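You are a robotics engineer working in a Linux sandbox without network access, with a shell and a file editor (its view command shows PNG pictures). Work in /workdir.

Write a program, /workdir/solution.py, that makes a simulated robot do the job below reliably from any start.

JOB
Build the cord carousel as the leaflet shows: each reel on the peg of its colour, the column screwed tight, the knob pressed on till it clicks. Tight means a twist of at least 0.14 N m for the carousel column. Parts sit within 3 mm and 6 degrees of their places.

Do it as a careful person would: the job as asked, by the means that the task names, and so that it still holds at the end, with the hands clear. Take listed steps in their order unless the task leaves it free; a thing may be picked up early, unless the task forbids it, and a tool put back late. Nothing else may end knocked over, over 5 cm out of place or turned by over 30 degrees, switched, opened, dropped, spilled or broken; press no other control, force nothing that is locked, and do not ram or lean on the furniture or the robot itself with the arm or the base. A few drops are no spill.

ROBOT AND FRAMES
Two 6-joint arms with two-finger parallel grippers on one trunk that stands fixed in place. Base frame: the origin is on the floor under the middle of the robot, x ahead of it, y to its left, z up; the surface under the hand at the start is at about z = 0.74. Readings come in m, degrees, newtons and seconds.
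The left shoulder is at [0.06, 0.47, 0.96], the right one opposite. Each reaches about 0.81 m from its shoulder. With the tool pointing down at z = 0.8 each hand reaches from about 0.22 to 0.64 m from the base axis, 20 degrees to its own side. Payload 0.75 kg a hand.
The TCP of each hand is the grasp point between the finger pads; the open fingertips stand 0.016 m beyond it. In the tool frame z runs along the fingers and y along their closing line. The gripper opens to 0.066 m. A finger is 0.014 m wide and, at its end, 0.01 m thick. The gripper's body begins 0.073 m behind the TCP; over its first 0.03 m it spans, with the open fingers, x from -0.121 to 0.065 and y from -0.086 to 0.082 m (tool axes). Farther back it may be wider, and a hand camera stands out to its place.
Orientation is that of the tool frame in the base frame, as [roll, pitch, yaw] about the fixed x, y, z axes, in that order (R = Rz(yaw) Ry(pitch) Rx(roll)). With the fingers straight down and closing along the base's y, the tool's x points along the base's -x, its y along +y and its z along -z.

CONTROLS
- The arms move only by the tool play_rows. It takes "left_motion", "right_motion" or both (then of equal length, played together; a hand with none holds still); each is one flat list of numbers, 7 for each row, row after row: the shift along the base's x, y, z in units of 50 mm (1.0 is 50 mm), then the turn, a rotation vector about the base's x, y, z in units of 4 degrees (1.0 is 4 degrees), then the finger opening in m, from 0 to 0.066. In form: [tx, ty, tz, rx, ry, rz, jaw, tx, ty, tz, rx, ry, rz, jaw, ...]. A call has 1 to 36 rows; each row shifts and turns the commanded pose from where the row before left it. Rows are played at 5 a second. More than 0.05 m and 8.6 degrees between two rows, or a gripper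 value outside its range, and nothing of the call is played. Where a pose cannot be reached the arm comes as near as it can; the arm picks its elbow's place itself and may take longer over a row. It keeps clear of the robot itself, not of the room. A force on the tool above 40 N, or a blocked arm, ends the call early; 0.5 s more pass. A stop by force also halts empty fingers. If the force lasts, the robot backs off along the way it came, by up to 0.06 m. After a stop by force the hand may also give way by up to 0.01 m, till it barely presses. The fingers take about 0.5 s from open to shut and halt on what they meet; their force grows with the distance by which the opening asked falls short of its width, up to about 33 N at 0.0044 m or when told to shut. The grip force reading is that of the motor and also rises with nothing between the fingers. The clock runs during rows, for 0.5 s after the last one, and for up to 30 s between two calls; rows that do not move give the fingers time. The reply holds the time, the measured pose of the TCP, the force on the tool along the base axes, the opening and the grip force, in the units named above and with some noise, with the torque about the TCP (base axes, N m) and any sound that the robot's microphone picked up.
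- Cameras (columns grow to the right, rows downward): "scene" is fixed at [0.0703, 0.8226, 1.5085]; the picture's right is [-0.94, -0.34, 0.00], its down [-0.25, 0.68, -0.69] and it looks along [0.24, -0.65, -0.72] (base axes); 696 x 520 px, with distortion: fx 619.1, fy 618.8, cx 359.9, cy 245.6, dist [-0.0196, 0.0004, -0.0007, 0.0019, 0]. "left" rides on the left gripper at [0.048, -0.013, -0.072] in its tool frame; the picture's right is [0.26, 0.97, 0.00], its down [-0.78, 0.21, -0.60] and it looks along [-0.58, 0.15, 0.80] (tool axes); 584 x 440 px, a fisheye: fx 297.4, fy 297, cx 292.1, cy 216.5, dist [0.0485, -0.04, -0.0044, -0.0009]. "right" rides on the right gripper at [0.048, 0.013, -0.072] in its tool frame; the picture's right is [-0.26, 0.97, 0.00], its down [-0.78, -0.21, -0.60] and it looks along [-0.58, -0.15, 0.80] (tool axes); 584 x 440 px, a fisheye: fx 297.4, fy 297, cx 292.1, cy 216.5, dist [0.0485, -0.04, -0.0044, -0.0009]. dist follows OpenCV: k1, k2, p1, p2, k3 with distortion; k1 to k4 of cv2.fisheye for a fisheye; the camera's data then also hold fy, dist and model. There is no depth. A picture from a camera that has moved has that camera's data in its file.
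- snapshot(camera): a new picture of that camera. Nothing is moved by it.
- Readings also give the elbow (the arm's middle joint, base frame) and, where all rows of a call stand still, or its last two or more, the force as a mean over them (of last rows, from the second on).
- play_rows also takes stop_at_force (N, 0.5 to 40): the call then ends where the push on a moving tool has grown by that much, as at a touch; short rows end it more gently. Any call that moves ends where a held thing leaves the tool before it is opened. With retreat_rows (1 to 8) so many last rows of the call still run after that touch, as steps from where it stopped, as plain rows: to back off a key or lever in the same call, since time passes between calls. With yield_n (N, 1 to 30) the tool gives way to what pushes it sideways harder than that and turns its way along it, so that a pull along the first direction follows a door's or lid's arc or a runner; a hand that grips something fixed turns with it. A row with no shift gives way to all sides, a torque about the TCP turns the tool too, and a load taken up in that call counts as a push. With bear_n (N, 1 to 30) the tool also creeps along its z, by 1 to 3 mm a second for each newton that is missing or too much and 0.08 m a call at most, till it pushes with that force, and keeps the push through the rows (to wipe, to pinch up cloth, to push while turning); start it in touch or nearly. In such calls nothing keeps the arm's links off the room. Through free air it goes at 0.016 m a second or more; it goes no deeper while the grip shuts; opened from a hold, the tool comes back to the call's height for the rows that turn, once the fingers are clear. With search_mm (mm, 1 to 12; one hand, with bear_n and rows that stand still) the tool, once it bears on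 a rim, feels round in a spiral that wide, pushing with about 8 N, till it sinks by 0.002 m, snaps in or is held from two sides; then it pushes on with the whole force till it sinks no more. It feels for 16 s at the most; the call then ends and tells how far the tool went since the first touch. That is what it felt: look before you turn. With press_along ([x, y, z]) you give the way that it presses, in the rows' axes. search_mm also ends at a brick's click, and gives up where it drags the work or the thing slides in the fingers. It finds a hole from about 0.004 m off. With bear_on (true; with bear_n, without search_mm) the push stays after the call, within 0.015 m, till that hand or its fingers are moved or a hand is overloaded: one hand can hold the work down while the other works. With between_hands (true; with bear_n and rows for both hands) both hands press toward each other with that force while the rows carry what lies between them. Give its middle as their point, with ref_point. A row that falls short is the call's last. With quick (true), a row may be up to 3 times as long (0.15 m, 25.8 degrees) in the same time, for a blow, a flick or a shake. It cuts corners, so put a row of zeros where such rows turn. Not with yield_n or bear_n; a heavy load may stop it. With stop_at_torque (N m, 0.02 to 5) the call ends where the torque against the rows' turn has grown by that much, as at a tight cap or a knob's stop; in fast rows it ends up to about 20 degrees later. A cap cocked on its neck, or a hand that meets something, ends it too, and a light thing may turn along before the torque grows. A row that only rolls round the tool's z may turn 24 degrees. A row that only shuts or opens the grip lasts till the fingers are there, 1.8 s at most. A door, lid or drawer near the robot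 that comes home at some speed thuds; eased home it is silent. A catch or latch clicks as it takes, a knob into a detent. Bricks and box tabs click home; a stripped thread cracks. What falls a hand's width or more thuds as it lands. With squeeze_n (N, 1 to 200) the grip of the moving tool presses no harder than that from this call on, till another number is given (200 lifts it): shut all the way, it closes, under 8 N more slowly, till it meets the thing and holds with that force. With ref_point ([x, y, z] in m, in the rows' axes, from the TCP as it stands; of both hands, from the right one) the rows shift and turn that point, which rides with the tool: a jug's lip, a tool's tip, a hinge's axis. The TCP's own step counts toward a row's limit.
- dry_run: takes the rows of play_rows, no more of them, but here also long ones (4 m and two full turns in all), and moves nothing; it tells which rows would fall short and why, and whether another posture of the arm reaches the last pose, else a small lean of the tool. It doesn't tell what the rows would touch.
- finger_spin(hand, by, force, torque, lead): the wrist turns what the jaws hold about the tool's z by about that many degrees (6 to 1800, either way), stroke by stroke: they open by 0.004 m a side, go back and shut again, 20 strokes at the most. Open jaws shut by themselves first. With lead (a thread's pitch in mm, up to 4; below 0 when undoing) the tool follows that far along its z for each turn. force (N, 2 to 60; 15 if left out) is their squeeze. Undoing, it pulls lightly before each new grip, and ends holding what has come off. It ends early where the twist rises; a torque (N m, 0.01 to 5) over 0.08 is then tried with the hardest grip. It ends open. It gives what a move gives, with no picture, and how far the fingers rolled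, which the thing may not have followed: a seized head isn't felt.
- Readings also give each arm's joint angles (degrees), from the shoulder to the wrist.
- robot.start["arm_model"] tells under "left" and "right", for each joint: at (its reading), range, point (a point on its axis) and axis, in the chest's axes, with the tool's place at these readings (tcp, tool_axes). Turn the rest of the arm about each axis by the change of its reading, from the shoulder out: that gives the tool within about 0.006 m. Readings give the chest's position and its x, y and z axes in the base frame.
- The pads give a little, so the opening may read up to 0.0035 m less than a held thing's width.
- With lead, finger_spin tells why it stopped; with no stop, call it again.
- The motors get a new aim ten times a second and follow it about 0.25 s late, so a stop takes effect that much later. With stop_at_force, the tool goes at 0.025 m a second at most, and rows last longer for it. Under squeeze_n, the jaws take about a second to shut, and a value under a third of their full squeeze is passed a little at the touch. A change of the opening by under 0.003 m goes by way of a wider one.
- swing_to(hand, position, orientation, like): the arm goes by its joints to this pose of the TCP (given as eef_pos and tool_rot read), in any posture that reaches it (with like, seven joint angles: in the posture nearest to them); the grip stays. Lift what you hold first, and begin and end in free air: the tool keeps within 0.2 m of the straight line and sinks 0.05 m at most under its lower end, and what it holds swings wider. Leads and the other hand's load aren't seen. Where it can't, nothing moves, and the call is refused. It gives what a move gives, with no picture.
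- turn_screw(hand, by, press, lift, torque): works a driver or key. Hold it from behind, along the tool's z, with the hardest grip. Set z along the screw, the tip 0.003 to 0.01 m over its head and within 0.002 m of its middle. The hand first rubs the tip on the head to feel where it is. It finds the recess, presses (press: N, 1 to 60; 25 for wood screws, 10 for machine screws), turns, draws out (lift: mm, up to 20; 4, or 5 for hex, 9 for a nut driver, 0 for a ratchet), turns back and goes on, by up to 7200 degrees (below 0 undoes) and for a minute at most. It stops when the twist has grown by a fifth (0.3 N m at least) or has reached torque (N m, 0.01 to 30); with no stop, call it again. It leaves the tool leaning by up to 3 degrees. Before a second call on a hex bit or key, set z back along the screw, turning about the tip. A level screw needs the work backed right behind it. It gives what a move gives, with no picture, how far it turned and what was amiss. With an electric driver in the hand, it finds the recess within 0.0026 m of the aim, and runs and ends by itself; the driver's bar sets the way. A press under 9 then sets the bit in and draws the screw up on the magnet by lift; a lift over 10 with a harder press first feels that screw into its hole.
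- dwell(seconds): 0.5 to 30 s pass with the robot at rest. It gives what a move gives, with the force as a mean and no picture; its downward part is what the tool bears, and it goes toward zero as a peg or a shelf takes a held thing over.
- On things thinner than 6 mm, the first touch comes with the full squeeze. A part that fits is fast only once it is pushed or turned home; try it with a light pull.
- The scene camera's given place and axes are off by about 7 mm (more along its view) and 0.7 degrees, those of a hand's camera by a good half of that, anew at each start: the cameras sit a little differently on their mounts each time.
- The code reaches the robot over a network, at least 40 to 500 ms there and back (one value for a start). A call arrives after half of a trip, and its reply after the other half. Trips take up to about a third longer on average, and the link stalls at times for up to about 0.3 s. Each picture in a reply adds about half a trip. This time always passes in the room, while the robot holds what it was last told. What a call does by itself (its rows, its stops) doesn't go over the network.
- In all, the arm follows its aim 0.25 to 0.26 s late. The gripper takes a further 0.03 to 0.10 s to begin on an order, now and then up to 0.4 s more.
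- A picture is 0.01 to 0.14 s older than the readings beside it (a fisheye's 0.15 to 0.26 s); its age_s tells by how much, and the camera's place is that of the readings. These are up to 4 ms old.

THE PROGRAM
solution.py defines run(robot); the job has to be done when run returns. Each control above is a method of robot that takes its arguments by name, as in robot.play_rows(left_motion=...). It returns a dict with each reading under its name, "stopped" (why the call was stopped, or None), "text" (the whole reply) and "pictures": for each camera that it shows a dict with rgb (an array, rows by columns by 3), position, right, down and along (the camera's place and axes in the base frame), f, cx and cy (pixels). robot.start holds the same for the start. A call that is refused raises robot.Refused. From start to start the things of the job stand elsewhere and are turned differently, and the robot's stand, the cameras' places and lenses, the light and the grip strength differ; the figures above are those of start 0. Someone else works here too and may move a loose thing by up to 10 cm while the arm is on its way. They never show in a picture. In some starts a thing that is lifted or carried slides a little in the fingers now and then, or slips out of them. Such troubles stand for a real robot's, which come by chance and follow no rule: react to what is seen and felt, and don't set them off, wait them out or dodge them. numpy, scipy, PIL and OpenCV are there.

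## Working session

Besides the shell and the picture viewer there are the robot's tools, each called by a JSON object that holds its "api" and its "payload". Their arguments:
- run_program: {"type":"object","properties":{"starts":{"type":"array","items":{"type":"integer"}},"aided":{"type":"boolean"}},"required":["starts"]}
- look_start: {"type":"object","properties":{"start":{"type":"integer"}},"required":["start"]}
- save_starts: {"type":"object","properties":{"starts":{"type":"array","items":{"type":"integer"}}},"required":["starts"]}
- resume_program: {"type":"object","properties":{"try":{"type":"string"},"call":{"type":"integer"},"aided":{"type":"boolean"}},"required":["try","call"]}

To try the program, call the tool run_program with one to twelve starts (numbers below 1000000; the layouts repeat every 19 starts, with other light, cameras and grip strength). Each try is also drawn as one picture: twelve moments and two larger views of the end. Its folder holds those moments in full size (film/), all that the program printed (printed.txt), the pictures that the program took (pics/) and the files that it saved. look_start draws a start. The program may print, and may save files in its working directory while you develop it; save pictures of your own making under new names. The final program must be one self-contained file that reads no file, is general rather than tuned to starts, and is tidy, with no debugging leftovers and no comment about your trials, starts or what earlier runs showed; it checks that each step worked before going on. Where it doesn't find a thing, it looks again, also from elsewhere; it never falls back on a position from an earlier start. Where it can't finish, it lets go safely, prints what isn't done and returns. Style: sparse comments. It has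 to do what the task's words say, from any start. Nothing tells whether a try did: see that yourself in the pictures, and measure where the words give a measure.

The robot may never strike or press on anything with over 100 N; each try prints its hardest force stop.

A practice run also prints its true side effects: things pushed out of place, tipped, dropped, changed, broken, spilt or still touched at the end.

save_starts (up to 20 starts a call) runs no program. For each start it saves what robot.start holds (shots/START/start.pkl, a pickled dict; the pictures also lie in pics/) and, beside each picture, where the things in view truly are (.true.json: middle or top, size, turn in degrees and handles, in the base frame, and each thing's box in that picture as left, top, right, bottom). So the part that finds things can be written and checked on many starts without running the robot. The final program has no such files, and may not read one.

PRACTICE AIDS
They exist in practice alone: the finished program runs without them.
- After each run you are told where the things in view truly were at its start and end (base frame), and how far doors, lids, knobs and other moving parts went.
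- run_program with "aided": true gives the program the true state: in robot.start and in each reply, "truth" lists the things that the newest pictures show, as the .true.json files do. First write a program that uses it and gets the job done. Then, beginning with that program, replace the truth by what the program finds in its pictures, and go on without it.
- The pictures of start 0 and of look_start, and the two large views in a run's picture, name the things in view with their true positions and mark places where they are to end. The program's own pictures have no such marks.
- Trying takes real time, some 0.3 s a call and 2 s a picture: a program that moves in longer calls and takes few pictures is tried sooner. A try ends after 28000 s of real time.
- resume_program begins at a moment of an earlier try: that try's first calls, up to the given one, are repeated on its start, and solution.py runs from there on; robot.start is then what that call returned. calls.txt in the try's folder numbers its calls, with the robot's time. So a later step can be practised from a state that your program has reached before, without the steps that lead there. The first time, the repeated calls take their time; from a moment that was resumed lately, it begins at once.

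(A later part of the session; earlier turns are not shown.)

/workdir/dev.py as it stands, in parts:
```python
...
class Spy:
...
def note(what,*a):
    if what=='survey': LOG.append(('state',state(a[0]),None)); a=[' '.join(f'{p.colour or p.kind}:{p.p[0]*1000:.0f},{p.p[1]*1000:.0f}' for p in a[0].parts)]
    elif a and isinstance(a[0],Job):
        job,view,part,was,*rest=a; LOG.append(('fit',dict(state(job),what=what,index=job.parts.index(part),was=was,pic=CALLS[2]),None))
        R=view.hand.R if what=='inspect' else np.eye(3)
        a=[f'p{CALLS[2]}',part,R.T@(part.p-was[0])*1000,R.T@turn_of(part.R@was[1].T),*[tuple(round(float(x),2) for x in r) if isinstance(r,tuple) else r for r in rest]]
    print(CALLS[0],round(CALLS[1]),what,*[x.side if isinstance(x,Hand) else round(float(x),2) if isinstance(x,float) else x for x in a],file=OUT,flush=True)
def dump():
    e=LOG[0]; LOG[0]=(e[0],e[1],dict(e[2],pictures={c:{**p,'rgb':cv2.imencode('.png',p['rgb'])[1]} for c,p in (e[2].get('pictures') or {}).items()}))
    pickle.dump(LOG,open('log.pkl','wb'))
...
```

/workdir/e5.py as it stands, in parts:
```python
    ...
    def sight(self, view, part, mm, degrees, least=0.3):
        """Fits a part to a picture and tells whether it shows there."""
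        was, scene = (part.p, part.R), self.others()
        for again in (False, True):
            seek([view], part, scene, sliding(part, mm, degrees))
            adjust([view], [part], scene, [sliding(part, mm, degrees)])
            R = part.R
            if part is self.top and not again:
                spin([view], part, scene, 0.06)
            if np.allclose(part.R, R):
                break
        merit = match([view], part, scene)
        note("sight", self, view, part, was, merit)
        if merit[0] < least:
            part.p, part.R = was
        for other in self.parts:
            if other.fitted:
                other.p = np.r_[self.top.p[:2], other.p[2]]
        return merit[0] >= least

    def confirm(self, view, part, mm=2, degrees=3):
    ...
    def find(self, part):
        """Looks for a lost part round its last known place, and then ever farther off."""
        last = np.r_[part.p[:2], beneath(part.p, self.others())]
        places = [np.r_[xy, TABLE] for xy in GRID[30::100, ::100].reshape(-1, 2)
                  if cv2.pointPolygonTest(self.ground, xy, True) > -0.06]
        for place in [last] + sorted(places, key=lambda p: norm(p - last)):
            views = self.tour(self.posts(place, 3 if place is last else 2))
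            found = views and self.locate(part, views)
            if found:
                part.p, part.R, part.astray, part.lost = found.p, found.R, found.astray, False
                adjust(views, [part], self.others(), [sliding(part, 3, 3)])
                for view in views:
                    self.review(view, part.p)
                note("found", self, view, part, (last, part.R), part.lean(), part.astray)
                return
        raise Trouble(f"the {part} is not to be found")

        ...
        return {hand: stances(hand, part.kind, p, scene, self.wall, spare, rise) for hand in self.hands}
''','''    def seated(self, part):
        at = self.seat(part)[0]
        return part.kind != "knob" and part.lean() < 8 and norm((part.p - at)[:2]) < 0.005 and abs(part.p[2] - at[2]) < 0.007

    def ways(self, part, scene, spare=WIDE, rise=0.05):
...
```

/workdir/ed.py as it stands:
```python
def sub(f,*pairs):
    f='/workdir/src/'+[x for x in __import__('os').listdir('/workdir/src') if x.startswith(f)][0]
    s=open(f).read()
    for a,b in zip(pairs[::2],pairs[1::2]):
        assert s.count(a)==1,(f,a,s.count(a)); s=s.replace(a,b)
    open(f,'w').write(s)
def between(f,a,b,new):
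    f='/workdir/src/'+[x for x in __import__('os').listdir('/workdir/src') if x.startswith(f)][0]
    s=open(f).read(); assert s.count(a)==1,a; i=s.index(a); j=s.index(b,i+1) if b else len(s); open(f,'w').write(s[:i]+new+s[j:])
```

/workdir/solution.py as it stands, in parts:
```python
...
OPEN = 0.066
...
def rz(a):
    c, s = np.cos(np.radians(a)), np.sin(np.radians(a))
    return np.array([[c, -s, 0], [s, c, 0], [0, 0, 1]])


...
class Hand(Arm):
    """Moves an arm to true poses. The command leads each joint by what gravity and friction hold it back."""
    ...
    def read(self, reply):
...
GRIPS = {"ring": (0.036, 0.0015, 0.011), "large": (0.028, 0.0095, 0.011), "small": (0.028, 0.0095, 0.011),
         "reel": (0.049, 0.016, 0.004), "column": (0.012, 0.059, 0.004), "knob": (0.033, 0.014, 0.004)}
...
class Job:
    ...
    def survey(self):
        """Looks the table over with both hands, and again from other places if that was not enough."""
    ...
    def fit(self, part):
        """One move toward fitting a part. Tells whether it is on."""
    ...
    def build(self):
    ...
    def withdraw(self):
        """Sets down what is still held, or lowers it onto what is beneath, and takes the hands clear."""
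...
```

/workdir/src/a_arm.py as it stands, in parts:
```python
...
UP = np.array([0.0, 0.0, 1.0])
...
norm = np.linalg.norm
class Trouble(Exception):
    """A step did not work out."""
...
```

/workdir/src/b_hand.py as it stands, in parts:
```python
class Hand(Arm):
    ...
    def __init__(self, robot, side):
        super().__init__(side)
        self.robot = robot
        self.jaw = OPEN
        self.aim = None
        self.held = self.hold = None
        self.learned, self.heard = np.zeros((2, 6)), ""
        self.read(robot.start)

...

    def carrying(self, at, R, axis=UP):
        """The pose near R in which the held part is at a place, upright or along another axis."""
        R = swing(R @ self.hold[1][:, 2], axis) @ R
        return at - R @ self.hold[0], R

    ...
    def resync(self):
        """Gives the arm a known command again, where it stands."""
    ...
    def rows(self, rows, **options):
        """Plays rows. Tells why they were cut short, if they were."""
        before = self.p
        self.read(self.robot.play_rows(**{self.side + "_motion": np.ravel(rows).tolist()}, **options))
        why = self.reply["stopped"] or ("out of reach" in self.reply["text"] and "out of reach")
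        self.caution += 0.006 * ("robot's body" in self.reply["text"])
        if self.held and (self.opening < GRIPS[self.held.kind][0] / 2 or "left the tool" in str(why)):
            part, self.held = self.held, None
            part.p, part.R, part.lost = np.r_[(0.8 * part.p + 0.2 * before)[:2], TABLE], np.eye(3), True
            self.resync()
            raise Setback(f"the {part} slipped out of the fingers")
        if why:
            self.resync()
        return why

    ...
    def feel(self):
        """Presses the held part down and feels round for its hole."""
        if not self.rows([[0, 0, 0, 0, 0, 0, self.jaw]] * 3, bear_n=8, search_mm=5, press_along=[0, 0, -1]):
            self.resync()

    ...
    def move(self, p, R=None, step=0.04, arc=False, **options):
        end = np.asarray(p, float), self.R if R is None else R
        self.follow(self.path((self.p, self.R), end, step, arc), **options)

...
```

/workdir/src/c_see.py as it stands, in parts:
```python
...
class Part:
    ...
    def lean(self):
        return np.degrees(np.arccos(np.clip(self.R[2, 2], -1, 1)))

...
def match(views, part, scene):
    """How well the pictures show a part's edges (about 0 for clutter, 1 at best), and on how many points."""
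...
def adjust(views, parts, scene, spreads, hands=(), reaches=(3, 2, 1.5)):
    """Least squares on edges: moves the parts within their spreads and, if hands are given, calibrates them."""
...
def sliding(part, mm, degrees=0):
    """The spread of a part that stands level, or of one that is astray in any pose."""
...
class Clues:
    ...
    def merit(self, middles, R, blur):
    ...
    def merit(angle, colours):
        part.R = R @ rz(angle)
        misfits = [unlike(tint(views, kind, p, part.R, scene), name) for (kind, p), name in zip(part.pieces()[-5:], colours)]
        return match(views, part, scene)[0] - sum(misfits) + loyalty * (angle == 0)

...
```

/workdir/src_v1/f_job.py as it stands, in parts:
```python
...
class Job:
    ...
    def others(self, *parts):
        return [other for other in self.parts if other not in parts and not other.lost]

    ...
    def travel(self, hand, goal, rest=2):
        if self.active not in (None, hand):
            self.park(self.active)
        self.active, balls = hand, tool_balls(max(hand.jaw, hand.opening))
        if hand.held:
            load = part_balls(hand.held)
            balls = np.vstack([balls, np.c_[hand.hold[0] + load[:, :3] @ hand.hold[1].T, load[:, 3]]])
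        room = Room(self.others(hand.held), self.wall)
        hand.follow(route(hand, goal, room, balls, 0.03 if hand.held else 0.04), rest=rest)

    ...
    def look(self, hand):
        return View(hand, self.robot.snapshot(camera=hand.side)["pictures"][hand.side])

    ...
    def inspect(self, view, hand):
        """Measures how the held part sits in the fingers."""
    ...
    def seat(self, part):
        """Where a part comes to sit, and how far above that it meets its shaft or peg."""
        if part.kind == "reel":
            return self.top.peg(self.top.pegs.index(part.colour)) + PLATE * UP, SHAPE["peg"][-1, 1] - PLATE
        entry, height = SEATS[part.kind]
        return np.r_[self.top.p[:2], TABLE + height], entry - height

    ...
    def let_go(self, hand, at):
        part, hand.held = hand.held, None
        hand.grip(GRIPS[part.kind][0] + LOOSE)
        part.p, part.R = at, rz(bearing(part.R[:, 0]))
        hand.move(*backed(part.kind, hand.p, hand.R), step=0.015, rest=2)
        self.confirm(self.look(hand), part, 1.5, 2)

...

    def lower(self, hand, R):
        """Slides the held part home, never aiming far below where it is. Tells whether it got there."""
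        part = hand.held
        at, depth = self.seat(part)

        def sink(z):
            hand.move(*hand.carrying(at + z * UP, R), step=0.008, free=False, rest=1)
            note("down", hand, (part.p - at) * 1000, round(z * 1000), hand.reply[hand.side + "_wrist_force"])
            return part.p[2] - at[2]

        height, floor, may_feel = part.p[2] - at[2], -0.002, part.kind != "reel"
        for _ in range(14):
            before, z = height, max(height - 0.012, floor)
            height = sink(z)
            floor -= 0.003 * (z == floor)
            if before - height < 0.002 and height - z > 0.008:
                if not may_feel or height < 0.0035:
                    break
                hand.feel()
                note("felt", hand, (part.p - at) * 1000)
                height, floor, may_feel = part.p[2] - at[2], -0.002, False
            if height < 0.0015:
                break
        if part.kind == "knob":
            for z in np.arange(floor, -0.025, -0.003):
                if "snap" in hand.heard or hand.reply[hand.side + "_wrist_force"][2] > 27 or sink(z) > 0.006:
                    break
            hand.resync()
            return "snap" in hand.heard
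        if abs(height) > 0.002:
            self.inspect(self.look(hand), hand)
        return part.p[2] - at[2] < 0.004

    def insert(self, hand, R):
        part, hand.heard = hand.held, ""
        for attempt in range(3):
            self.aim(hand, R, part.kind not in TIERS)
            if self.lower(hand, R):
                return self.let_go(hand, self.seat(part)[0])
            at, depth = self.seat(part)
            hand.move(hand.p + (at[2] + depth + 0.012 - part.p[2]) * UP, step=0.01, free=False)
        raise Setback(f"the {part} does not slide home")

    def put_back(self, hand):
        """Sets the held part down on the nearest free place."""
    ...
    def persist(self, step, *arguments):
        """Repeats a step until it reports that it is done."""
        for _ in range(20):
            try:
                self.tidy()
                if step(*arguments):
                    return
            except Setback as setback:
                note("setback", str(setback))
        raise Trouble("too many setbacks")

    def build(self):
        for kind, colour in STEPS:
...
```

```bash
cd /workdir && cat > ins.py <<'E'
import sys,glob,re,collections
import numpy as np
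stat=collections.Counter(); ends=collections.defaultdict(list)
for d in sorted(sum((glob.glob(f'runs/{a}*') for a in sys.argv[1:]),[])):
    part=None; seq=[]
    def flush():
        global seq
        if seq:
            kind=part.split()[-1] if 'turn' not in part else part.split()[0]
            bad=any(s[0]=='F' or s[3]-s[4]>5.5 and s[3]>3 or s[5]>14 and kind!='knob' for s in seq)
            stat[kind,bad]+=1; ends[kind].append(seq[-1][3])
            if bad and kind!='knob': print(d[5:],part,' '.join((f'F({s[1]},{s[2]},{s[3]})' if s[0]=='F' else f'({s[1]},{s[2]},{s[3]}>{s[4]:.0f} {s[5]:.0f}N)') for s in seq)[:330])
        seq=[]
    for l in open(d+'/notes.txt'):
        w=l.split()
        if w[2]=='plan': flush(); part=re.match(r'.* plan (.*?) (\(|None)',l).group(1)
        n=[float(x) for x in re.findall(r'-?\d+\.?\d*',l.split(' ',3)[3])] if len(w)>3 else []
        if w[2]=='settled': flush()
        if w[2]=='down': seq.append(('D',*n[:4],n[6]))
        if w[2]=='felt': seq.append(('F',*n[:3],0,0))
    flush()
print(sorted(stat.items()))
for k,v in ends.items(): print(k,np.percentile(v,[0,10,50,90,100]).round(1))
E
python ins.py 019 020 018
```

```text
019_start1 green reel (0.6,0.8,25.0>22 1N) (0.8,1.2,19.4>13 3N) (1.4,2.0,16.3>7 3N) (-0.0,2.1,0.1>4 7N)
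019_start12 small turntable (1.8,-0.9,34.9>30 13N) (0.7,-0.1,23.1>23 2N) (1.5,-0.6,17.8>11 13N) (1.0,-0.2,9.9>6 8N) (1.0,-0.3,2.2>-2 9N) (1.2,-0.4,1.0>-5 13N)
020_start101 ring (-0.2,0.5,37.2>39 4N) (-1.1,-1.2,28.0>25 9N) (-0.7,-1.5,27.0>16 23N) F(-2.0,-0.3,2.2) (-1.6,-0.3,2.1>-2 13N) (-1.3,-0.5,1.8>-5 21N)
020_start106 column (3.7,-4.9,7.0>-1 12N) (4.1,-5.1,6.8>-2 12N) F(-1.0,-0.2,-0.3)
020_start109 pink reel (2.3,3.7,24.3>17 7N) (2.8,5.6,24.5>12 8N)
020_start109 small turntable (2.0,-1.4,34.7>28 12N) (2.8,-1.7,33.8>23 14N) F(1.6,-0.7,21.5) (1.9,-1.0,20.2>10 14N)
020_start109 small turntable (0.8,-1.1,35.0>30 9N) (1.9,-1.8,33.9>23 12N) F(1.1,-1.0,22.6) (1.4,-1.2,21.3>11 14N)
[(('column', False), 11), (('column', True), 1), (('knob', False), 6), (('knob', True), 5), (('large', False), 16), (('reel', False), 117), (('reel', True), 2), (('ring', False), 17), (('ring', True), 1), (('small', False), 11), (('small', True), 3)]
ring [-0.5 -0.4  0.2  0.9  1.8]
large [0.1 0.2 0.4 0.8 1.2]
reel [-2.6 -1.1 -0.2  0.5 24.5]
column [-0.4 -0.3  0.2  0.5  0.6]
small [ 0.6  0.7  1.  14.6 21.3]
knob [ 0.3  0.5  1.   2.  13.7]
```

```bash
cd /workdir && awk '/ plan small/{f=1} / plan green/{f=0} f' runs/020_start109/notes.txt | cut -c1-130; awk '/ plan pink/{f=1} / plan white/{f=0} f' runs/020_start109/notes.txt | cut -c1-130;  awk '/ plan column/{f=1} / strokes/{f=0} f' runs/020_start106/notes.txt | cut -c1-130
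```

```text
355 755 plan small turntable None
355 755 relay small turntable 18.3 [498. -52. 740.] ['blue reel'] right 30
355 755 relay blue reel 0.9 [336.  20. 740.] [] right 8
358 776 sight p86 blue reel [-0.   0.4  0. ] [0. 0. 0.] (0.78, 185.0)
360 779 sight p87 blue reel [0.3 0.3 0. ] [0. 0. 0.] (0.69, 238.0)
360 779 grasp right [2.6 0.4 1.1]
363 784 shut right 47.3
365 786 inspect p88 blue reel [-1.7 -0.4 -0.4] [-0.1 -1.5  0. ] (0.7, 0.65)
367 791 inspect p89 blue reel [0.4 0.4 0.5] [ 0.8  0.3 -0.1] (0.74, 0.7)
369 794 set right [1.1 0.5 0.2]
372 799 sight p90 blue reel [ 0.3 -0.   0. ] [0. 0. 0.] (0.8, 177.0)
372 799 plan small turntable None
372 799 relay small turntable 14.3 [498. -52. 740.] [] right 30
374 808 sight p91 small turntable [-0.   0.5  0. ] [ 0.  0. -0.] (0.75, 395.0)
376 810 sight p92 small turntable [0.1 0.3 0. ] [ 0.   0.  -0.1] (0.63, 448.0)
376 810 grasp right [-1.5 -0.4 -1.2]
378 815 shut right 27.4
380 816 inspect p93 small turntable [ 0.3  1.3 -1. ] [-0.   0.  -0.1] (0.71, 0.68)
382 820 inspect p94 small turntable [ 0.3  0.5 -0. ] [0.  0.1 0.1] (0.71, 0.66)
384 824 set right [2.  0.8 1.4]
387 828 sight p95 small turntable [0.5 0.5 0. ] [0.  0.  0.5] (0.69, 383.0)
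387 828 plan small turntable (6.3, 'left', 30)
390 842 sight p96 large turntable [0.8 0.1 0. ] [0.  0.  0.4] (0.71, 512.0)
392 848 sight p97 small turntable [-0.4  0.4  0. ] [ 0.   0.  -0.1] (0.67, 471.0)
394 850 sight p98 small turntable [ 1.6 -1.8  0. ] [0.  0.  0.3] (0.63, 472.0)
394 850 grasp left [-3.6  2.7 -1.6]
396 854 shut left 27.7
398 856 inspect p99 small turntable [-0.9  0.3 -0.1] [ 0.2 -0.3  0.1] (0.66, 0.62)
401 870 inspect p100 small turntable [0.3 0.3 0.4] [0.  0.1 0. ] (0.67, 0.63)
401 870 over left [ 2.3 -1.2  5. ]
405 876 settled left [-1.2  1.3  2.4]
406 878 down left [ 2.  -1.4 34.7] 28 [-4.6, 3.3, 12.1]
407 879 down left [ 2.8 -1.7 33.8] 23 [-7.5, 5.9, 14.2]
408 887 ! play_rows stopped in row 3 (left hand): it sank and bears again, or is held from two sides; the commanded pose is now th
409 888 felt left [ 1.6 -0.7 21.5]
410 890 down left [ 1.9 -1.  20.2] 10 [-12.1, 10.1, 13.7]
411 890 inspect p101 small turntable [ 2.  -0.3 -1.5] [-1.2  6.4 -1.8] (0.62, 0.58)
415 895 inspect p102 small turntable [-0.3 -0.   0.4] [-0.5 -2.6 -0.5] (0.61, 0.58)
415 895 over left [ 1.3 -0.8  6.3]
419 901 settled left [-0.3 -0.3  4.4]
420 903 down left [ 0.8 -1.1 35. ] 30 [-2.9, 1.8, 9.4]
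421 904 down left [ 1.9 -1.8 33.9] 23 [-2.9, 2.7, 12.2]
422 910 ! play_rows stopped in row 3 (left hand): it sank and bears again, or is held from two sides; the commanded pose is now th
423 911 felt left [ 1.1 -1.  22.6]
424 912 down left [ 1.4 -1.2 21.3] 11 [-7.0, 5.9, 14.5]
425 912 inspect p103 small turntable [ 2.   0.  -1.3] [-1.4  6.7 -2.3] (0.57, 0.57)
429 918 inspect p104 small turntable [-0.8 -0.1  0.7] [-1.1 -2.4 -1. ] (0.58, 0.54)
429 918 over left [-0.6 -1.1  5.7]
431 921 settled left [-0.1  0.6  5. ]
432 922 down left [ 1.  -0.6 34.4] 30 [-3.6, 2.0, 8.7]
433 924 down left [ 0.  -0.1 23.5] 22 [0.1, -0.8, 1.9]
434 925 down left [-0.1 -0.4 12.2] 11 [0.3, -1.2, 3.4]
435 927 down left [ 0.1 -0.5  2.3] 0 [-3.6, 1.3, 6.9]
436 928 down left [ 0.2 -0.6  0.8] -2 [-4.9, 2.3, 7.6]
439 932 sight p105 small turntable [-0.1  0.5  0. ] [0.  0.  1.3] (0.68, 463.0)
155 315 plan pink reel (7.9, 'right', 36)
158 327 sight p53 pink reel [-0.5  0.4  0. ] [0. 0. 0.] (0.76, 202.0)
160 330 sight p54 pink reel [0.5 0.8 0. ] [0. 0. 0.] (0.7, 270.0)
160 330 grasp right [-1.3  0.2 -1.6]
161 332 shut right 47.9
163 334 inspect p55 pink reel [-1.   1.3 -0.3] [-0.2 -0.3  0.2] (0.71, 0.68)
165 342 inspect p56 pink reel [ 0.5 -0.3 -0. ] [ 0.2  0.1 -0.2] (0.75, 0.69)
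165 342 sight p56 large turntable [ 1. -0.  0.] [0.  0.  1.8] (0.67, 385.0)
168 347 inspect p57 pink reel [ 1.2 -0.3  0.6] [-0.1  2.4  0. ] (0.7, 0.67)
168 347 over right [-1.9 -3.6  3.5]
172 354 settled right [0.9 0.  3. ]
173 355 down right [ 2.3  3.7 24.3] 17 [2.7, 6.4, 6.8]
174 357 down right [ 2.8  5.6 24.5] 12 [-1.4, -1.9, 8.2]
175 357 inspect p58 pink reel [-1.5  0.1 -0.1] [ 0.1 -2.5 -0.1] (0.73, 0.69)
178 361 inspect p59 pink reel [ 0.  -0.  -0.3] [-0.1  0.1  0.1] (0.74, 0.68)
178 361 sight p59 large turntable [ 1.1 -0.3  0. ] [0.  0.  1.4] (0.64, 396.0)
181 366 inspect p60 pink reel [1.8 0.  0.2] [-0.   2.3  0. ] (0.72, 0.67)
181 366 over right [ 2.9 -2.3  2.6]
183 370 settled right [-0.   0.2  4.2]
184 371 down right [-1.5  1.4 17.9] 18 [0.0, 0.8, 3.3]
185 373 down right [-1.5  1.5  6.2] 6 [1.3, 2.9, 3.6]
186 374 down right [-1.3  2.1 -0.4] -2 [0.4, 2.9, 4.6]
189 379 sight p61 pink reel [0.4 1.2 0. ] [0. 0. 0.] (0.82, 201.0)
197 412 plan column (1.3, 'left', 16)
199 434 sight p65 column [0.1 0.2 0. ] [0. 0. 0.] (0.68, 146.0)
201 437 sight p66 column [ 0.3 -0.1  0. ] [0. 0. 0.] (0.63, 185.0)
201 437 grasp left [-0.2 -0.9  1.1]
202 439 shut left 10.9
204 441 inspect p67 column [-1.3 -1.8 -0.7] [ 0.3 -0.  -0.1] (0.57, 0.52)
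206 447 inspect p68 column [-0.1  0.3  0.4] [-0.   0.2  0. ] (0.44, 0.41)
206 447 sight p68 large turntable [ 0.7 -0.3  0. ] [0.  0.  1.5] (0.76, 515.0)
209 452 inspect p69 column [ 1.  -0.2  0. ] [ 0.1  0.7 -0. ] (0.33, 0.29)
209 452 over left [-1.4  0.   6.4]
213 458 settled left [-0.6  0.4  3.4]
214 459 down left [ 3.7 -4.9  7. ] -1 [-0.4, 0.7, 12.5]
215 461 down left [ 4.1 -5.1  6.8] -2 [-2.6, 1.9, 12.0]
216 466 ! play_rows stopped in row 3 (left hand): it sank and bears again, or is held from two sides; the commanded pose is now th
217 467 felt left [-1.  -0.2 -0.3]
220 471 sight p70 column [0.4 0.3 0. ] [0. 0. 0.] (0.55, 147.0)
```

```bash
cd /workdir && cat > e1.py <<'E'
from ed import *
sub('b','''        self.learned, self.heard = np.zeros((2, 6)), ""''','''        self.learned, self.heard, self.knocks = np.zeros((2, 6)), "", 0''',
'''        self.caution += 0.006 * ("robot's body" in self.reply["text"])
''','''        self.caution += 0.006 * ("robot's body" in self.reply["text"])
        self.knocks += "passed its limit" in str(why)
''',
'''    def carrying(self''','''    def push(self):
        return self.reply[self.side + "_wrist_force"][2]

    def carrying(self''')
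sub('f','''if other not in parts and not other.lost]''','''if other not in parts and (other.fitted or not other.lost)]''',
'''        for other in self.parts:
            if other.fitted:
                other.p = np.r_[self.top.p[:2], other.p[2]]
        return merit[0] >= least
''','''        self.align()
        return merit[0] >= least

    def align(self):
        for part in self.parts:
            if part.fitted:
                part.p = np.r_[self.top.p[:2], part.p[2]]
''',
'''                adjust(views, [part], self.others(), [sliding(part, 3, 3)])
''','''                self.align()
                adjust(views, [part], self.others(), [sliding(part, 3, 3)])
''',
'''    def seated(self, part):
        at = self.seat(part)[0]
        return part.kind != "knob" and part.lean() < 8 and norm((part.p - at)[:2]) < 0.005 and abs(part.p[2] - at[2]) < 0.007
''','''    def threaded(self, part):
        at, depth = self.seat(part)
        return norm((part.p - at)[:2]) < 0.006 and -0.007 < part.p[2] - at[2] < depth - 0.002

    def seated(self, part):
        return part.kind != "knob" and self.threaded(part) and part.lean() < 8 and part.p[2] < self.seat(part)[0][2] + 0.007
''',
'''            if hand.held:
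                self.put_back(hand)
        while any''','''            if due and hand.held is due and self.threaded(due):
                due.lost = True
                self.let_go(hand, due.p[2])
            elif hand.held:
                self.put_back(hand)
        while any''',
'''                note("setback", str(setback))
''','''                note("setback", str(setback))
                if sum(hand.knocks for hand in self.hands) > 6:
                    raise Trouble(setback) from None
''')
between('f','    def lower(self','    def insert(','''    def lower(self, hand, R):
        """Slides the held part home, never aiming far below where it is. Tells whether it got there."""
        part = hand.held
        at, depth = self.seat(part)

        def sink(z):
            try:
                hand.move(*hand.carrying(at + z * UP, R), step=0.008, free=False, rest=1)
            except Setback:
                if not hand.held:
                    raise
            note("down", hand, (part.p - at) * 1000, round(z * 1000), hand.reply[hand.side + "_wrist_force"])
            return part.p[2] - at[2]

        height, floor, may_feel = part.p[2] - at[2], -0.002, part.kind != "reel"
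        for _ in range(14):
            before, z = height, max(height - 0.01, floor)
            height = sink(z)
            floor = -0.005 if z == floor else floor
            if before - height < 0.002 and height - z > 0.0065 or hand.push() > 22:
                if not may_feel or height < 0.0035:
                    break
                hand.feel()
                note("felt", hand, (part.p - at) * 1000)
                height, floor, may_feel = part.p[2] - at[2], -0.002, False
                if height < 0.003:
                    break
            if height < 0.002 or "snap" in hand.heard:
                break
        if part.kind == "knob":
            for z in np.arange(floor, -0.025, -0.003):
                if "snap" in hand.heard or hand.push() > 27 or sink(z) > 0.006:
                    break
            hand.resync()
            return "snap" in hand.heard
        if abs(height) > 0.002:
            self.inspect(self.look(hand), hand)
        return part.p[2] - at[2] < 0.004

''')
E
python e1.py; sed -n '331,600p' src/c_see.py
```

```text
    out[:, 8 * rows.start:8 * rows.stop, 8 * cols.start:8 * cols.stop] = layers[0] + layers[1], layers[2]
    return out


def peaks(score, count, least, apart):
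    found, score = [], score.copy()
    while len(found) < count and score.max() > least:
        i, j = np.unravel_index(score.argmax(), score.shape)
        found.append(GRID[i, j])
        cv2.circle(score, (int(j), int(i)), int(apart / CELL), 0, -1)
    return found


def flanged(view, centre):
    """Whether a white ring with a darker hole, like a reel's top, shows round this point."""
    a = np.radians(np.arange(0, 360, 20))
    ring, hole = (view.at(view.image, view.project(centre + r * np.c_[np.cos(a), np.sin(a), 0 * a])).min(1)
                  for r in (0.0203, 0.009))
    return np.percentile(ring, 25) > max(1.12 * np.median(hole), 0.97 * np.percentile(view.image[view.clear].min(1), 70))


def rough_calibration(views, hands):
    """Finds joint zeros under which the pictures agree on where the reels stand."""
    top, rays, owner = TABLE + CIRCLES["reel"][0], [], []
    for v, view in enumerate(views):
        votes, share = circle_votes(view, "reel")
        for xy in peaks(votes / np.maximum(share, 0.8), 10, 0.35, 0.05):
            if flanged(view, np.array([*xy, top])):
                rays.append(([*xy, top] - view.p) @ view.R)
                owner.append(v)
    if len(rays) < 12:
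        raise Trouble("the reels are not to be seen")
    rays, owner = np.array(rays), np.array(owner)

    def spots(x):
        cameras = [v.hand.camera(v.q, np.r_[x.reshape(2, 9)[hands.index(v.hand)] * ARM_SPREAD[:9], np.zeros(9)])
                   for v in views]
        p, R = (np.array(c)[owner] for c in zip(*cameras))
        d = np.einsum("nij,nj->ni", R, rays)
        return p[:, :2] + d[:, :2] * ((top - p[:, 2]) / d[:, 2])[:, None]

    x = np.zeros(18)
    for scale in (0.03, 0.02, 0.012, 0.007, 0.004, 0.003):
        s = spots(x)
        gaps = norm(s[:, None] - s, axis=2)
        i, j = np.nonzero((gaps < min(0.06, 5 * scale)) & (owner[:, None] < owner))
        weight = 1 / np.hypot(gaps[i, j], scale)[:, None]

        def misfit(x):
            s = spots(x)
            return np.r_[((s[i] - s[j]) * weight).ravel(), 0.5 * x]

        x = least_squares(misfit, x, max_nfev=4).x
    for hand, e in zip(hands, x.reshape(2, 9)):
        hand.errors = np.r_[e * ARM_SPREAD[:9], np.zeros(9)]
    for view in views:
        view.place()
    return spots(x), owner


# Shares of red and green, and brightness, relative to the table.
TINTS = {"red": (0.62, 0.19, -0.14), "orange": (0.6, 0.27, -0.1), "yellow": (0.5, 0.39, -0.06),
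         "pink": (0.45, 0.25, -0.04), "white": (0.37, 0.33, -0.01), "green": (0.26, 0.48, -0.14),
         "teal": (0.17, 0.43, -0.1), "blue": (0.2, 0.27, -0.11), "purple": (0.35, 0.22, -0.11),
         "black": (0.36, 0.33, -0.2), "foot": (0.21, 0.34, -0.07), "ring": (0.51, 0.37, -0.06),
         "large": (0.46, 0.33, -0.02), "small": (0.35, 0.33, -0.06), "column": (0.44, 0.33, -0.08),
         "knob": (0.61, 0.19, -0.12)}
# Where a colour is read: a radius, and one height for a top face or several for a side.
PATCHES = {"reel": (0.0245, 0.012, 0.02, 0.028, 0.036), "ring": (0.0125, 0.01), "knob": (0.0168, 0.02, 0.026, 0.032),
           "column": (0.0142, 0.01, 0.02, 0.03), "foot": (0.05, 0.018), "large": (0.035, 0.008),
           "small": (0.035, 0.008), "peg": (0.007, 0.034)}


def tint(views, kind, p, R, scene):
    radius, *heights = PATCHES[kind]
    a, z = (g.ravel() for g in np.meshgrid(np.radians(np.arange(0, 360, 15)), heights))
    out = np.c_[np.cos(a), np.sin(a), 0 * a] @ R.T
    points, colours = p + radius * out + z[:, None] * R[:, 2], []
    for view in views:
        ray = view.p - points
        seen = view.sees(points, scene) & (norm(ray, axis=1) < 0.5)
        if len(heights) > 1:
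            seen &= (ray * out).sum(1) > 0.2 * norm(ray, axis=1)
        colours.extend(view.at(view.image, view.project(points[seen])) / view.hand.table_colour + 0.03)
    if len(colours) < 6:
        return None
    colour = np.median(colours, 0)
    return np.r_[colour[:2] / colour.sum(), 0.15 * np.log(colour.mean()) - 0.06 * (kind == "peg")]


def unlike(seen, name):
    return 0.0 if seen is None else norm((seen - TINTS[name]) * [1, 1.5, 0.7])


def name_colours(tints, names):
    order = linear_sum_assignment([[unlike(t, name) for name in names] for t in tints])[1]
    return [names[k] for k in order]


def grade(views, part, scene):
    """The match of edges, less what scant evidence and a wrong colour speak against it."""
    views = best_views(views, part, 6)
    seen = tint(views, part.kind, part.p, part.R, scene)
    names = [part.kind] if part.kind != "reel" else [part.colour] if part.colour else TIERS["large"] + TIERS["small"]
    merit, count = match(views, part, scene)
    return merit - 6 / (count + 10) - 6 * max(0, min(unlike(seen, name) for name in names) - 0.06)


def best_views(views, part, count):
    a = np.radians(np.arange(0, 360, 30))
    rim = part.p + np.c_[part.radius * np.cos(a), part.radius * np.sin(a), part.height * (np.arange(12) % 2)] @ part.R.T
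    return sorted(views, key=lambda v: -v.at(v.clear, v.project(rim)).mean() ** 2 / norm(v.p - part.p))[:count]


def proposals(views, model, scene, count):
    """Likely places of a part that stands upright at the model's height, as (grade, part), the best first."""
    votes, share = sum(circle_votes(view, model.kind, model.p[2]) for view in views)
    score = votes / (np.maximum(share, 0.5) + 0.2)
    for other in scene:
        if abs(other.p[2] - model.p[2]) < 0.02 and not other.astray:
            score[norm(GRID - other.p[:2], axis=2) < other.radius + model.radius - 0.006] = 0
    found = []
    for xy in peaks(score, count, 0.2, model.radius):
        part = model.placed([*xy, model.p[2]])
        near = best_views(views, part, 4)
        spin(near[:2], part, [part])
        seek(near, part, scene + [part], sliding(part, 2, 2))
        found.append((grade(views, part, scene + [part]), part))
    return sorted(found, key=lambda f: -f[0])


def likeness(view, part):
    """For each pixel: how much of a patch of the part's size round it has the part's colour."""
    colour = cv2.GaussianBlur(view.image, (0, 0), 1.5) / view.hand.table_colour + 0.03
    seen = np.dstack([colour[..., :2] / colour.sum(2, keepdims=True), 0.15 * np.log(colour.mean(2))])
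    own, table = (norm((seen - shade) * [1, 1.5, 0.4], axis=2) for shade in (TINTS[part.colour or part.kind], (1 / 3, 1 / 3, -0.02)))
    like = np.exp(-(own / 0.06) ** 2) * (own < table) * view.clear
    return cv2.GaussianBlur(like.astype(np.float32), (0, 0), 500 * part.radius)


class Clues:
    """What some pictures tell of a lost part: its colour, and the edges that no known part accounts for."""

    def __init__(self, views, part, scene):
        self.views, self.part = views, part
        self.likes, self.fields = [likeness(view, part) for view in views], []
        for view in views:
            fresh = np.ones(view.clear.shape, np.uint8)
            for u, v in view.outline(scene, scene, 2)[1].round().astype(int).tolist():
                cv2.circle(fresh, (u, v), 2, 0, -1)
            self.fields.append({blur: view.field(blur) * fresh for blur in (1.0, 2.0, 3.0)})

    def colour(self, middles):
        total, count = 0, 0.5
        for view, like in zip(self.views, self.likes):
            uv = view.project(middles)
            seen = view.at(view.clear, uv) & (norm(middles - view.p, axis=1) < 0.45)
            total, count = total + seen * view.at(like, uv), count + seen
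        return total / count

    def merit(self, middles, R, blur):
        part, total, count = self.part, 0, 25
        p = middles - part.height / 2 * R[..., 2]
        for view, field in zip(self.views, self.fields):
            points, along, shows = contour(part.kind, np.einsum("ni,nij->nj", view.p - p, R), 0.004 + part.radius / 8)
            to_view = R.transpose(0, 2, 1) @ view.R
            points = points @ to_view + ((p - view.p) @ view.R)[:, None]
            uv = view.pixels(points)
            d = (view.pixels(points + 1e-4 * along @ to_view) - uv) @ [1, -1j]
            shows &= view.at(view.clear, uv) & (norm(p - view.p, axis=1) < 0.45)[:, None]
            total = total - (shows * (view.at(field[blur], uv) * d / (d.conj() + 1e-12)).real).sum(1)
            count = count + shows.sum(1)
        return total / count + 0.2 * self.colour(middles)


def beneath(points, scene):
    """The height of whatever stands under these points."""
    tops = np.full(GRID.shape[:2], TABLE, np.float32)
    for x, y, r, z in sorted(Room(scene, 1).posts, key=lambda post: post[3]):
        cv2.circle(tops, (((y, x) - GRID[0, 0, ::-1]) / CELL).astype(int).tolist(), max(int(r / CELL) - 2, 0), z, -1)
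    i, j = np.moveaxis(((points[..., :2] - GRID[0, 0]) / CELL).astype(int), -1, 0)
    return tops[np.clip(i, 0, len(tops) - 1), np.clip(j, 0, tops.shape[1] - 1)]


def hunt(views, part, scene, cells, near, reach, count=50000):
    """Likely poses of a part that may lie anyhow on the table or on other parts, as (grade, part), the best first."""
    rng, half, clues = np.random.default_rng(0), part.height / 2, Clues(views, part, scene)
    cells = np.c_[cells, beneath(cells, scene) + min(part.radius, half)]
    weight = (clues.colour(cells) ** 3 + 0.002) * np.exp(-norm((cells - near)[:, :2], axis=1) / reach)
    middles = cells[rng.choice(len(cells), count, p=weight / weight.sum())] + rng.uniform(-0.0025, 0.0025, (count, 3))
    leans = rng.uniform(0, 30, count) if part.kind in TIERS else rng.choice([0, 90, 90, 90, 25, 50, 75, 105], count)
    R = Rotation.from_euler("yz", np.c_[leans, rng.uniform(0, 360, count)], degrees=True).as_matrix()
    hull = np.array([rz(a) @ [r, 0, z - half] for a in range(0, 360, 30)
                     for r, z in POSTS[part.kind] + [(SHAPE[part.kind][:2, 0].max(), 0)]]) @ R.transpose(0, 2, 1)
    middles[:, 2] = (beneath(middles[:, None] + hull, scene) - hull[..., 2]).max(1)
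    merits = np.concatenate([clues.merit(middles[k:k + 2000], R[k:k + 2000], 3.0) for k in range(0, count, 2000)])
    merits -= 0.03 * norm((middles - near)[:, :2], axis=1) / reach
    found = []
    for _ in range(10):
        k = merits.argmax()
        alike = (norm((middles - middles[k])[:, :2], axis=1) < 0.02) & (R[..., 2] @ R[k, :, 2] > 0.85)
        best = np.argsort(-np.where(alike, merits, -9))[:30]
        merits[alike], m, A = -9, middles[best], R[best]
        for step, blur in ((0.004, 3.0), (0.003, 2.0), (0.002, 2.0), (0.001, 1.0), (0.0005, 1.0)):
            shift, tip = step * rng.normal(size=(2, 750, 3)) * (np.arange(750) >= 30)[:, None]
            m = np.resize(m, (750, 3)) + shift
            A = Rotation.from_rotvec(tip / max(part.radius, 0.03)).as_matrix() @ np.resize(A, (750, 3, 3))
            best = np.argsort(-clues.merit(m, A, blur))[:30]
            m, A = m[best], A[best]
        twin = part.placed(m[0] - half * A[0, :, 2], A[0])
        spin(views, twin, scene + [twin])
        adjust(views, [twin], scene + [twin], [sliding(twin, 3)])
        found.append((grade(views, twin, scene + [twin]), twin))
    return sorted(found, key=lambda f: -f[0])


def spin(views, part, scene, loyalty=0.0):
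    """Turns a turntable about its axis to where its pegs and their colours match best."""
    def merit(angle, colours):
        part.R = R @ rz(angle)
        misfits = [unlike(tint(views, kind, p, part.R, scene), name) for (kind, p), name in zip(part.pieces()[-5:], colours)]
        return match(views, part, scene)[0] - sum(misfits) + loyalty * (angle == 0)

    if part.kind in TIERS:
        for angles, colours in [(range(-36, 36, 4), [])] + [(range(0, 360, 72), part.pegs)] * bool(part.pegs):
            R = part.R
            part.R = R @ rz(max(angles, key=lambda angle: merit(angle, colours)))


def read_scene(views, hands):
    """Calibrates both arms and finds every part."""
    rough_calibration(views, hands)
    table = np.array([(x, y, TABLE) for x in np.arange(0.3, 0.6, 0.02) for y in np.arange(-0.3, 0.5, 0.02)])
    parts = []
    for kinds in (["reel"], ["foot", "small", "large"], ["ring", "column", "knob"]):
        for hand in hands:
            hand.table_colour = np.median(np.vstack([v.at(v.image, v.project(table[v.sees(table, parts)]))
                                                     for v in views if v.hand is hand]), 0)
        for kind in kinds:
            count = 10 if kind == "reel" else 1
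            found = [part for merit, part in proposals(views, Part(kind, TABLE * UP), parts, count + 3)[:count] if merit > 0.3]
            if len(found) < count:
                raise Trouble(f"no {kind} found" if count == 1 else "a reel is missing")
            parts += found
        adjust(views, parts, parts, [sliding(part, 10, 5) for part in parts], hands,
               (2.5, 1.5) if "ring" in kinds else (6, 4, 3))
        for view in views:
            view.mask()
    reels = parts[:10]
    tints = [tint(views, "reel", reel.p, reel.R, parts) for reel in reels]
    for reel, seen, colour in zip(reels, tints, name_colours(tints, TIERS["large"] + TIERS["small"])):
        reel.colour = colour
        if seen is None or unlike(seen, colour) > 0.12:
            raise Trouble(f"the {reel} is not to be made out")
    for part in parts:
        if part.kind in TIERS:
            part.pegs = name_colours([tint(views, "peg", part.peg(k), part.R, parts) for k in range(5)], TIERS[part.kind])
    return parts
```

```bash
cd /workdir && for d in runs/01[1-7]* runs/020*; do [ -f $d/notes.txt ] && grep -E " (found) " $d/notes.txt | sed "s|^|${d:5} |" | cut -c1-120; done; cat x5.py
```

```text
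020_start102 100 214 found p38 red reel [ 31.1 -46.3  -0. ] [0. 0. 0.] 0.0 False
020_start102 359 707 found p88 small turntable [-0.9 -0.2 -0. ] [0. 0. 0.] 0.0 False
020_start103 161 300 found p56 pink reel [ 33.  -58.7  -0. ] [0. 0. 0.] 0.0 False
020_start104 119 266 found p43 red reel [10.8 53.8 -0. ] [0. 0. 0.] 0.0 False
020_start105 232 473 found p73 column [11.6  0.8 13.2] [0. 0. 0.] 84.75 True
020_start107 177 331 found p61 pink reel [ 22.7 -30.8  -0. ] [0. 0. 0.] 0.0 False
def run(robot):
    robot=Spy(robot); job=Job(robot); restore(job,'016_start14',232)
    job.active=job.hands[0]
    try: job.persist(job.screw); print('done')
    except Trouble as e: print('TROUBLE',e)
    except Exception: print(traceback.format_exc()[-400:])
    finally: dump()
```

```bash
cd /workdir && cat > x8.py <<'E'
def inject(job,seed):
    rng=np.random.default_rng(seed); tried=set(); plain=Hand.rows; lower=Job.lower; fit=Job.fit; mode=seed%2
    def rows(hand,rows,**k):
        part=hand.held
        if part and not k and job.steps[0][0]==part.kind and str(part) not in tried and (part.kind!='reel' or part.colour==job.steps[0][1]) and job.threaded(part) and (part.kind!='column' or True):
            tried.add(str(part))
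            if rng.random()<{'reel':.25}.get(part.kind,.7):
                rows=[[0]*6+[min(OPEN,GRIPS[part.kind][0]+.006)]]*3+[[0]*7]*4
                note('drop',str(part),(part.p-job.seat(part)[0])*1000)
        return plain(hand,rows,**k)
    def fit2(self,part):
        if str(part)+'s' not in tried:
            tried.add(str(part)+'s')
            if rng.random()<{'reel':.15,'ring':1}.get(part.kind,.5):
                d=rz(rng.uniform(0,360))[:,0]*rng.uniform(.03,.07)
                self.top.p=self.top.p+d; self.top.R=rz(rng.uniform(-30,30))@self.top.R; self.align(); note('drop','SHIFT',d*1000)
        return fit(self,part)
    if mode: Job.fit=fit2
    else: Hand.rows=rows
def run(robot):
    robot=Spy(robot); job=Job(robot); seed=int(robot.start['left_eef_pos'][0]*1e4); inject(job,seed); note('drop','mode',seed%2)
    try: job.survey(); job.build(); print('done')
    except Trouble as e: print('TROUBLE',e)
    except Exception: print(traceback.format_exc()[-600:])
    finally: job.withdraw(); dump()
E
cat src/*.py dev.py x8.py > solution.py; python -c "compile(open('solution.py').read(),'s','exec')"
```

```text
(no output)
```

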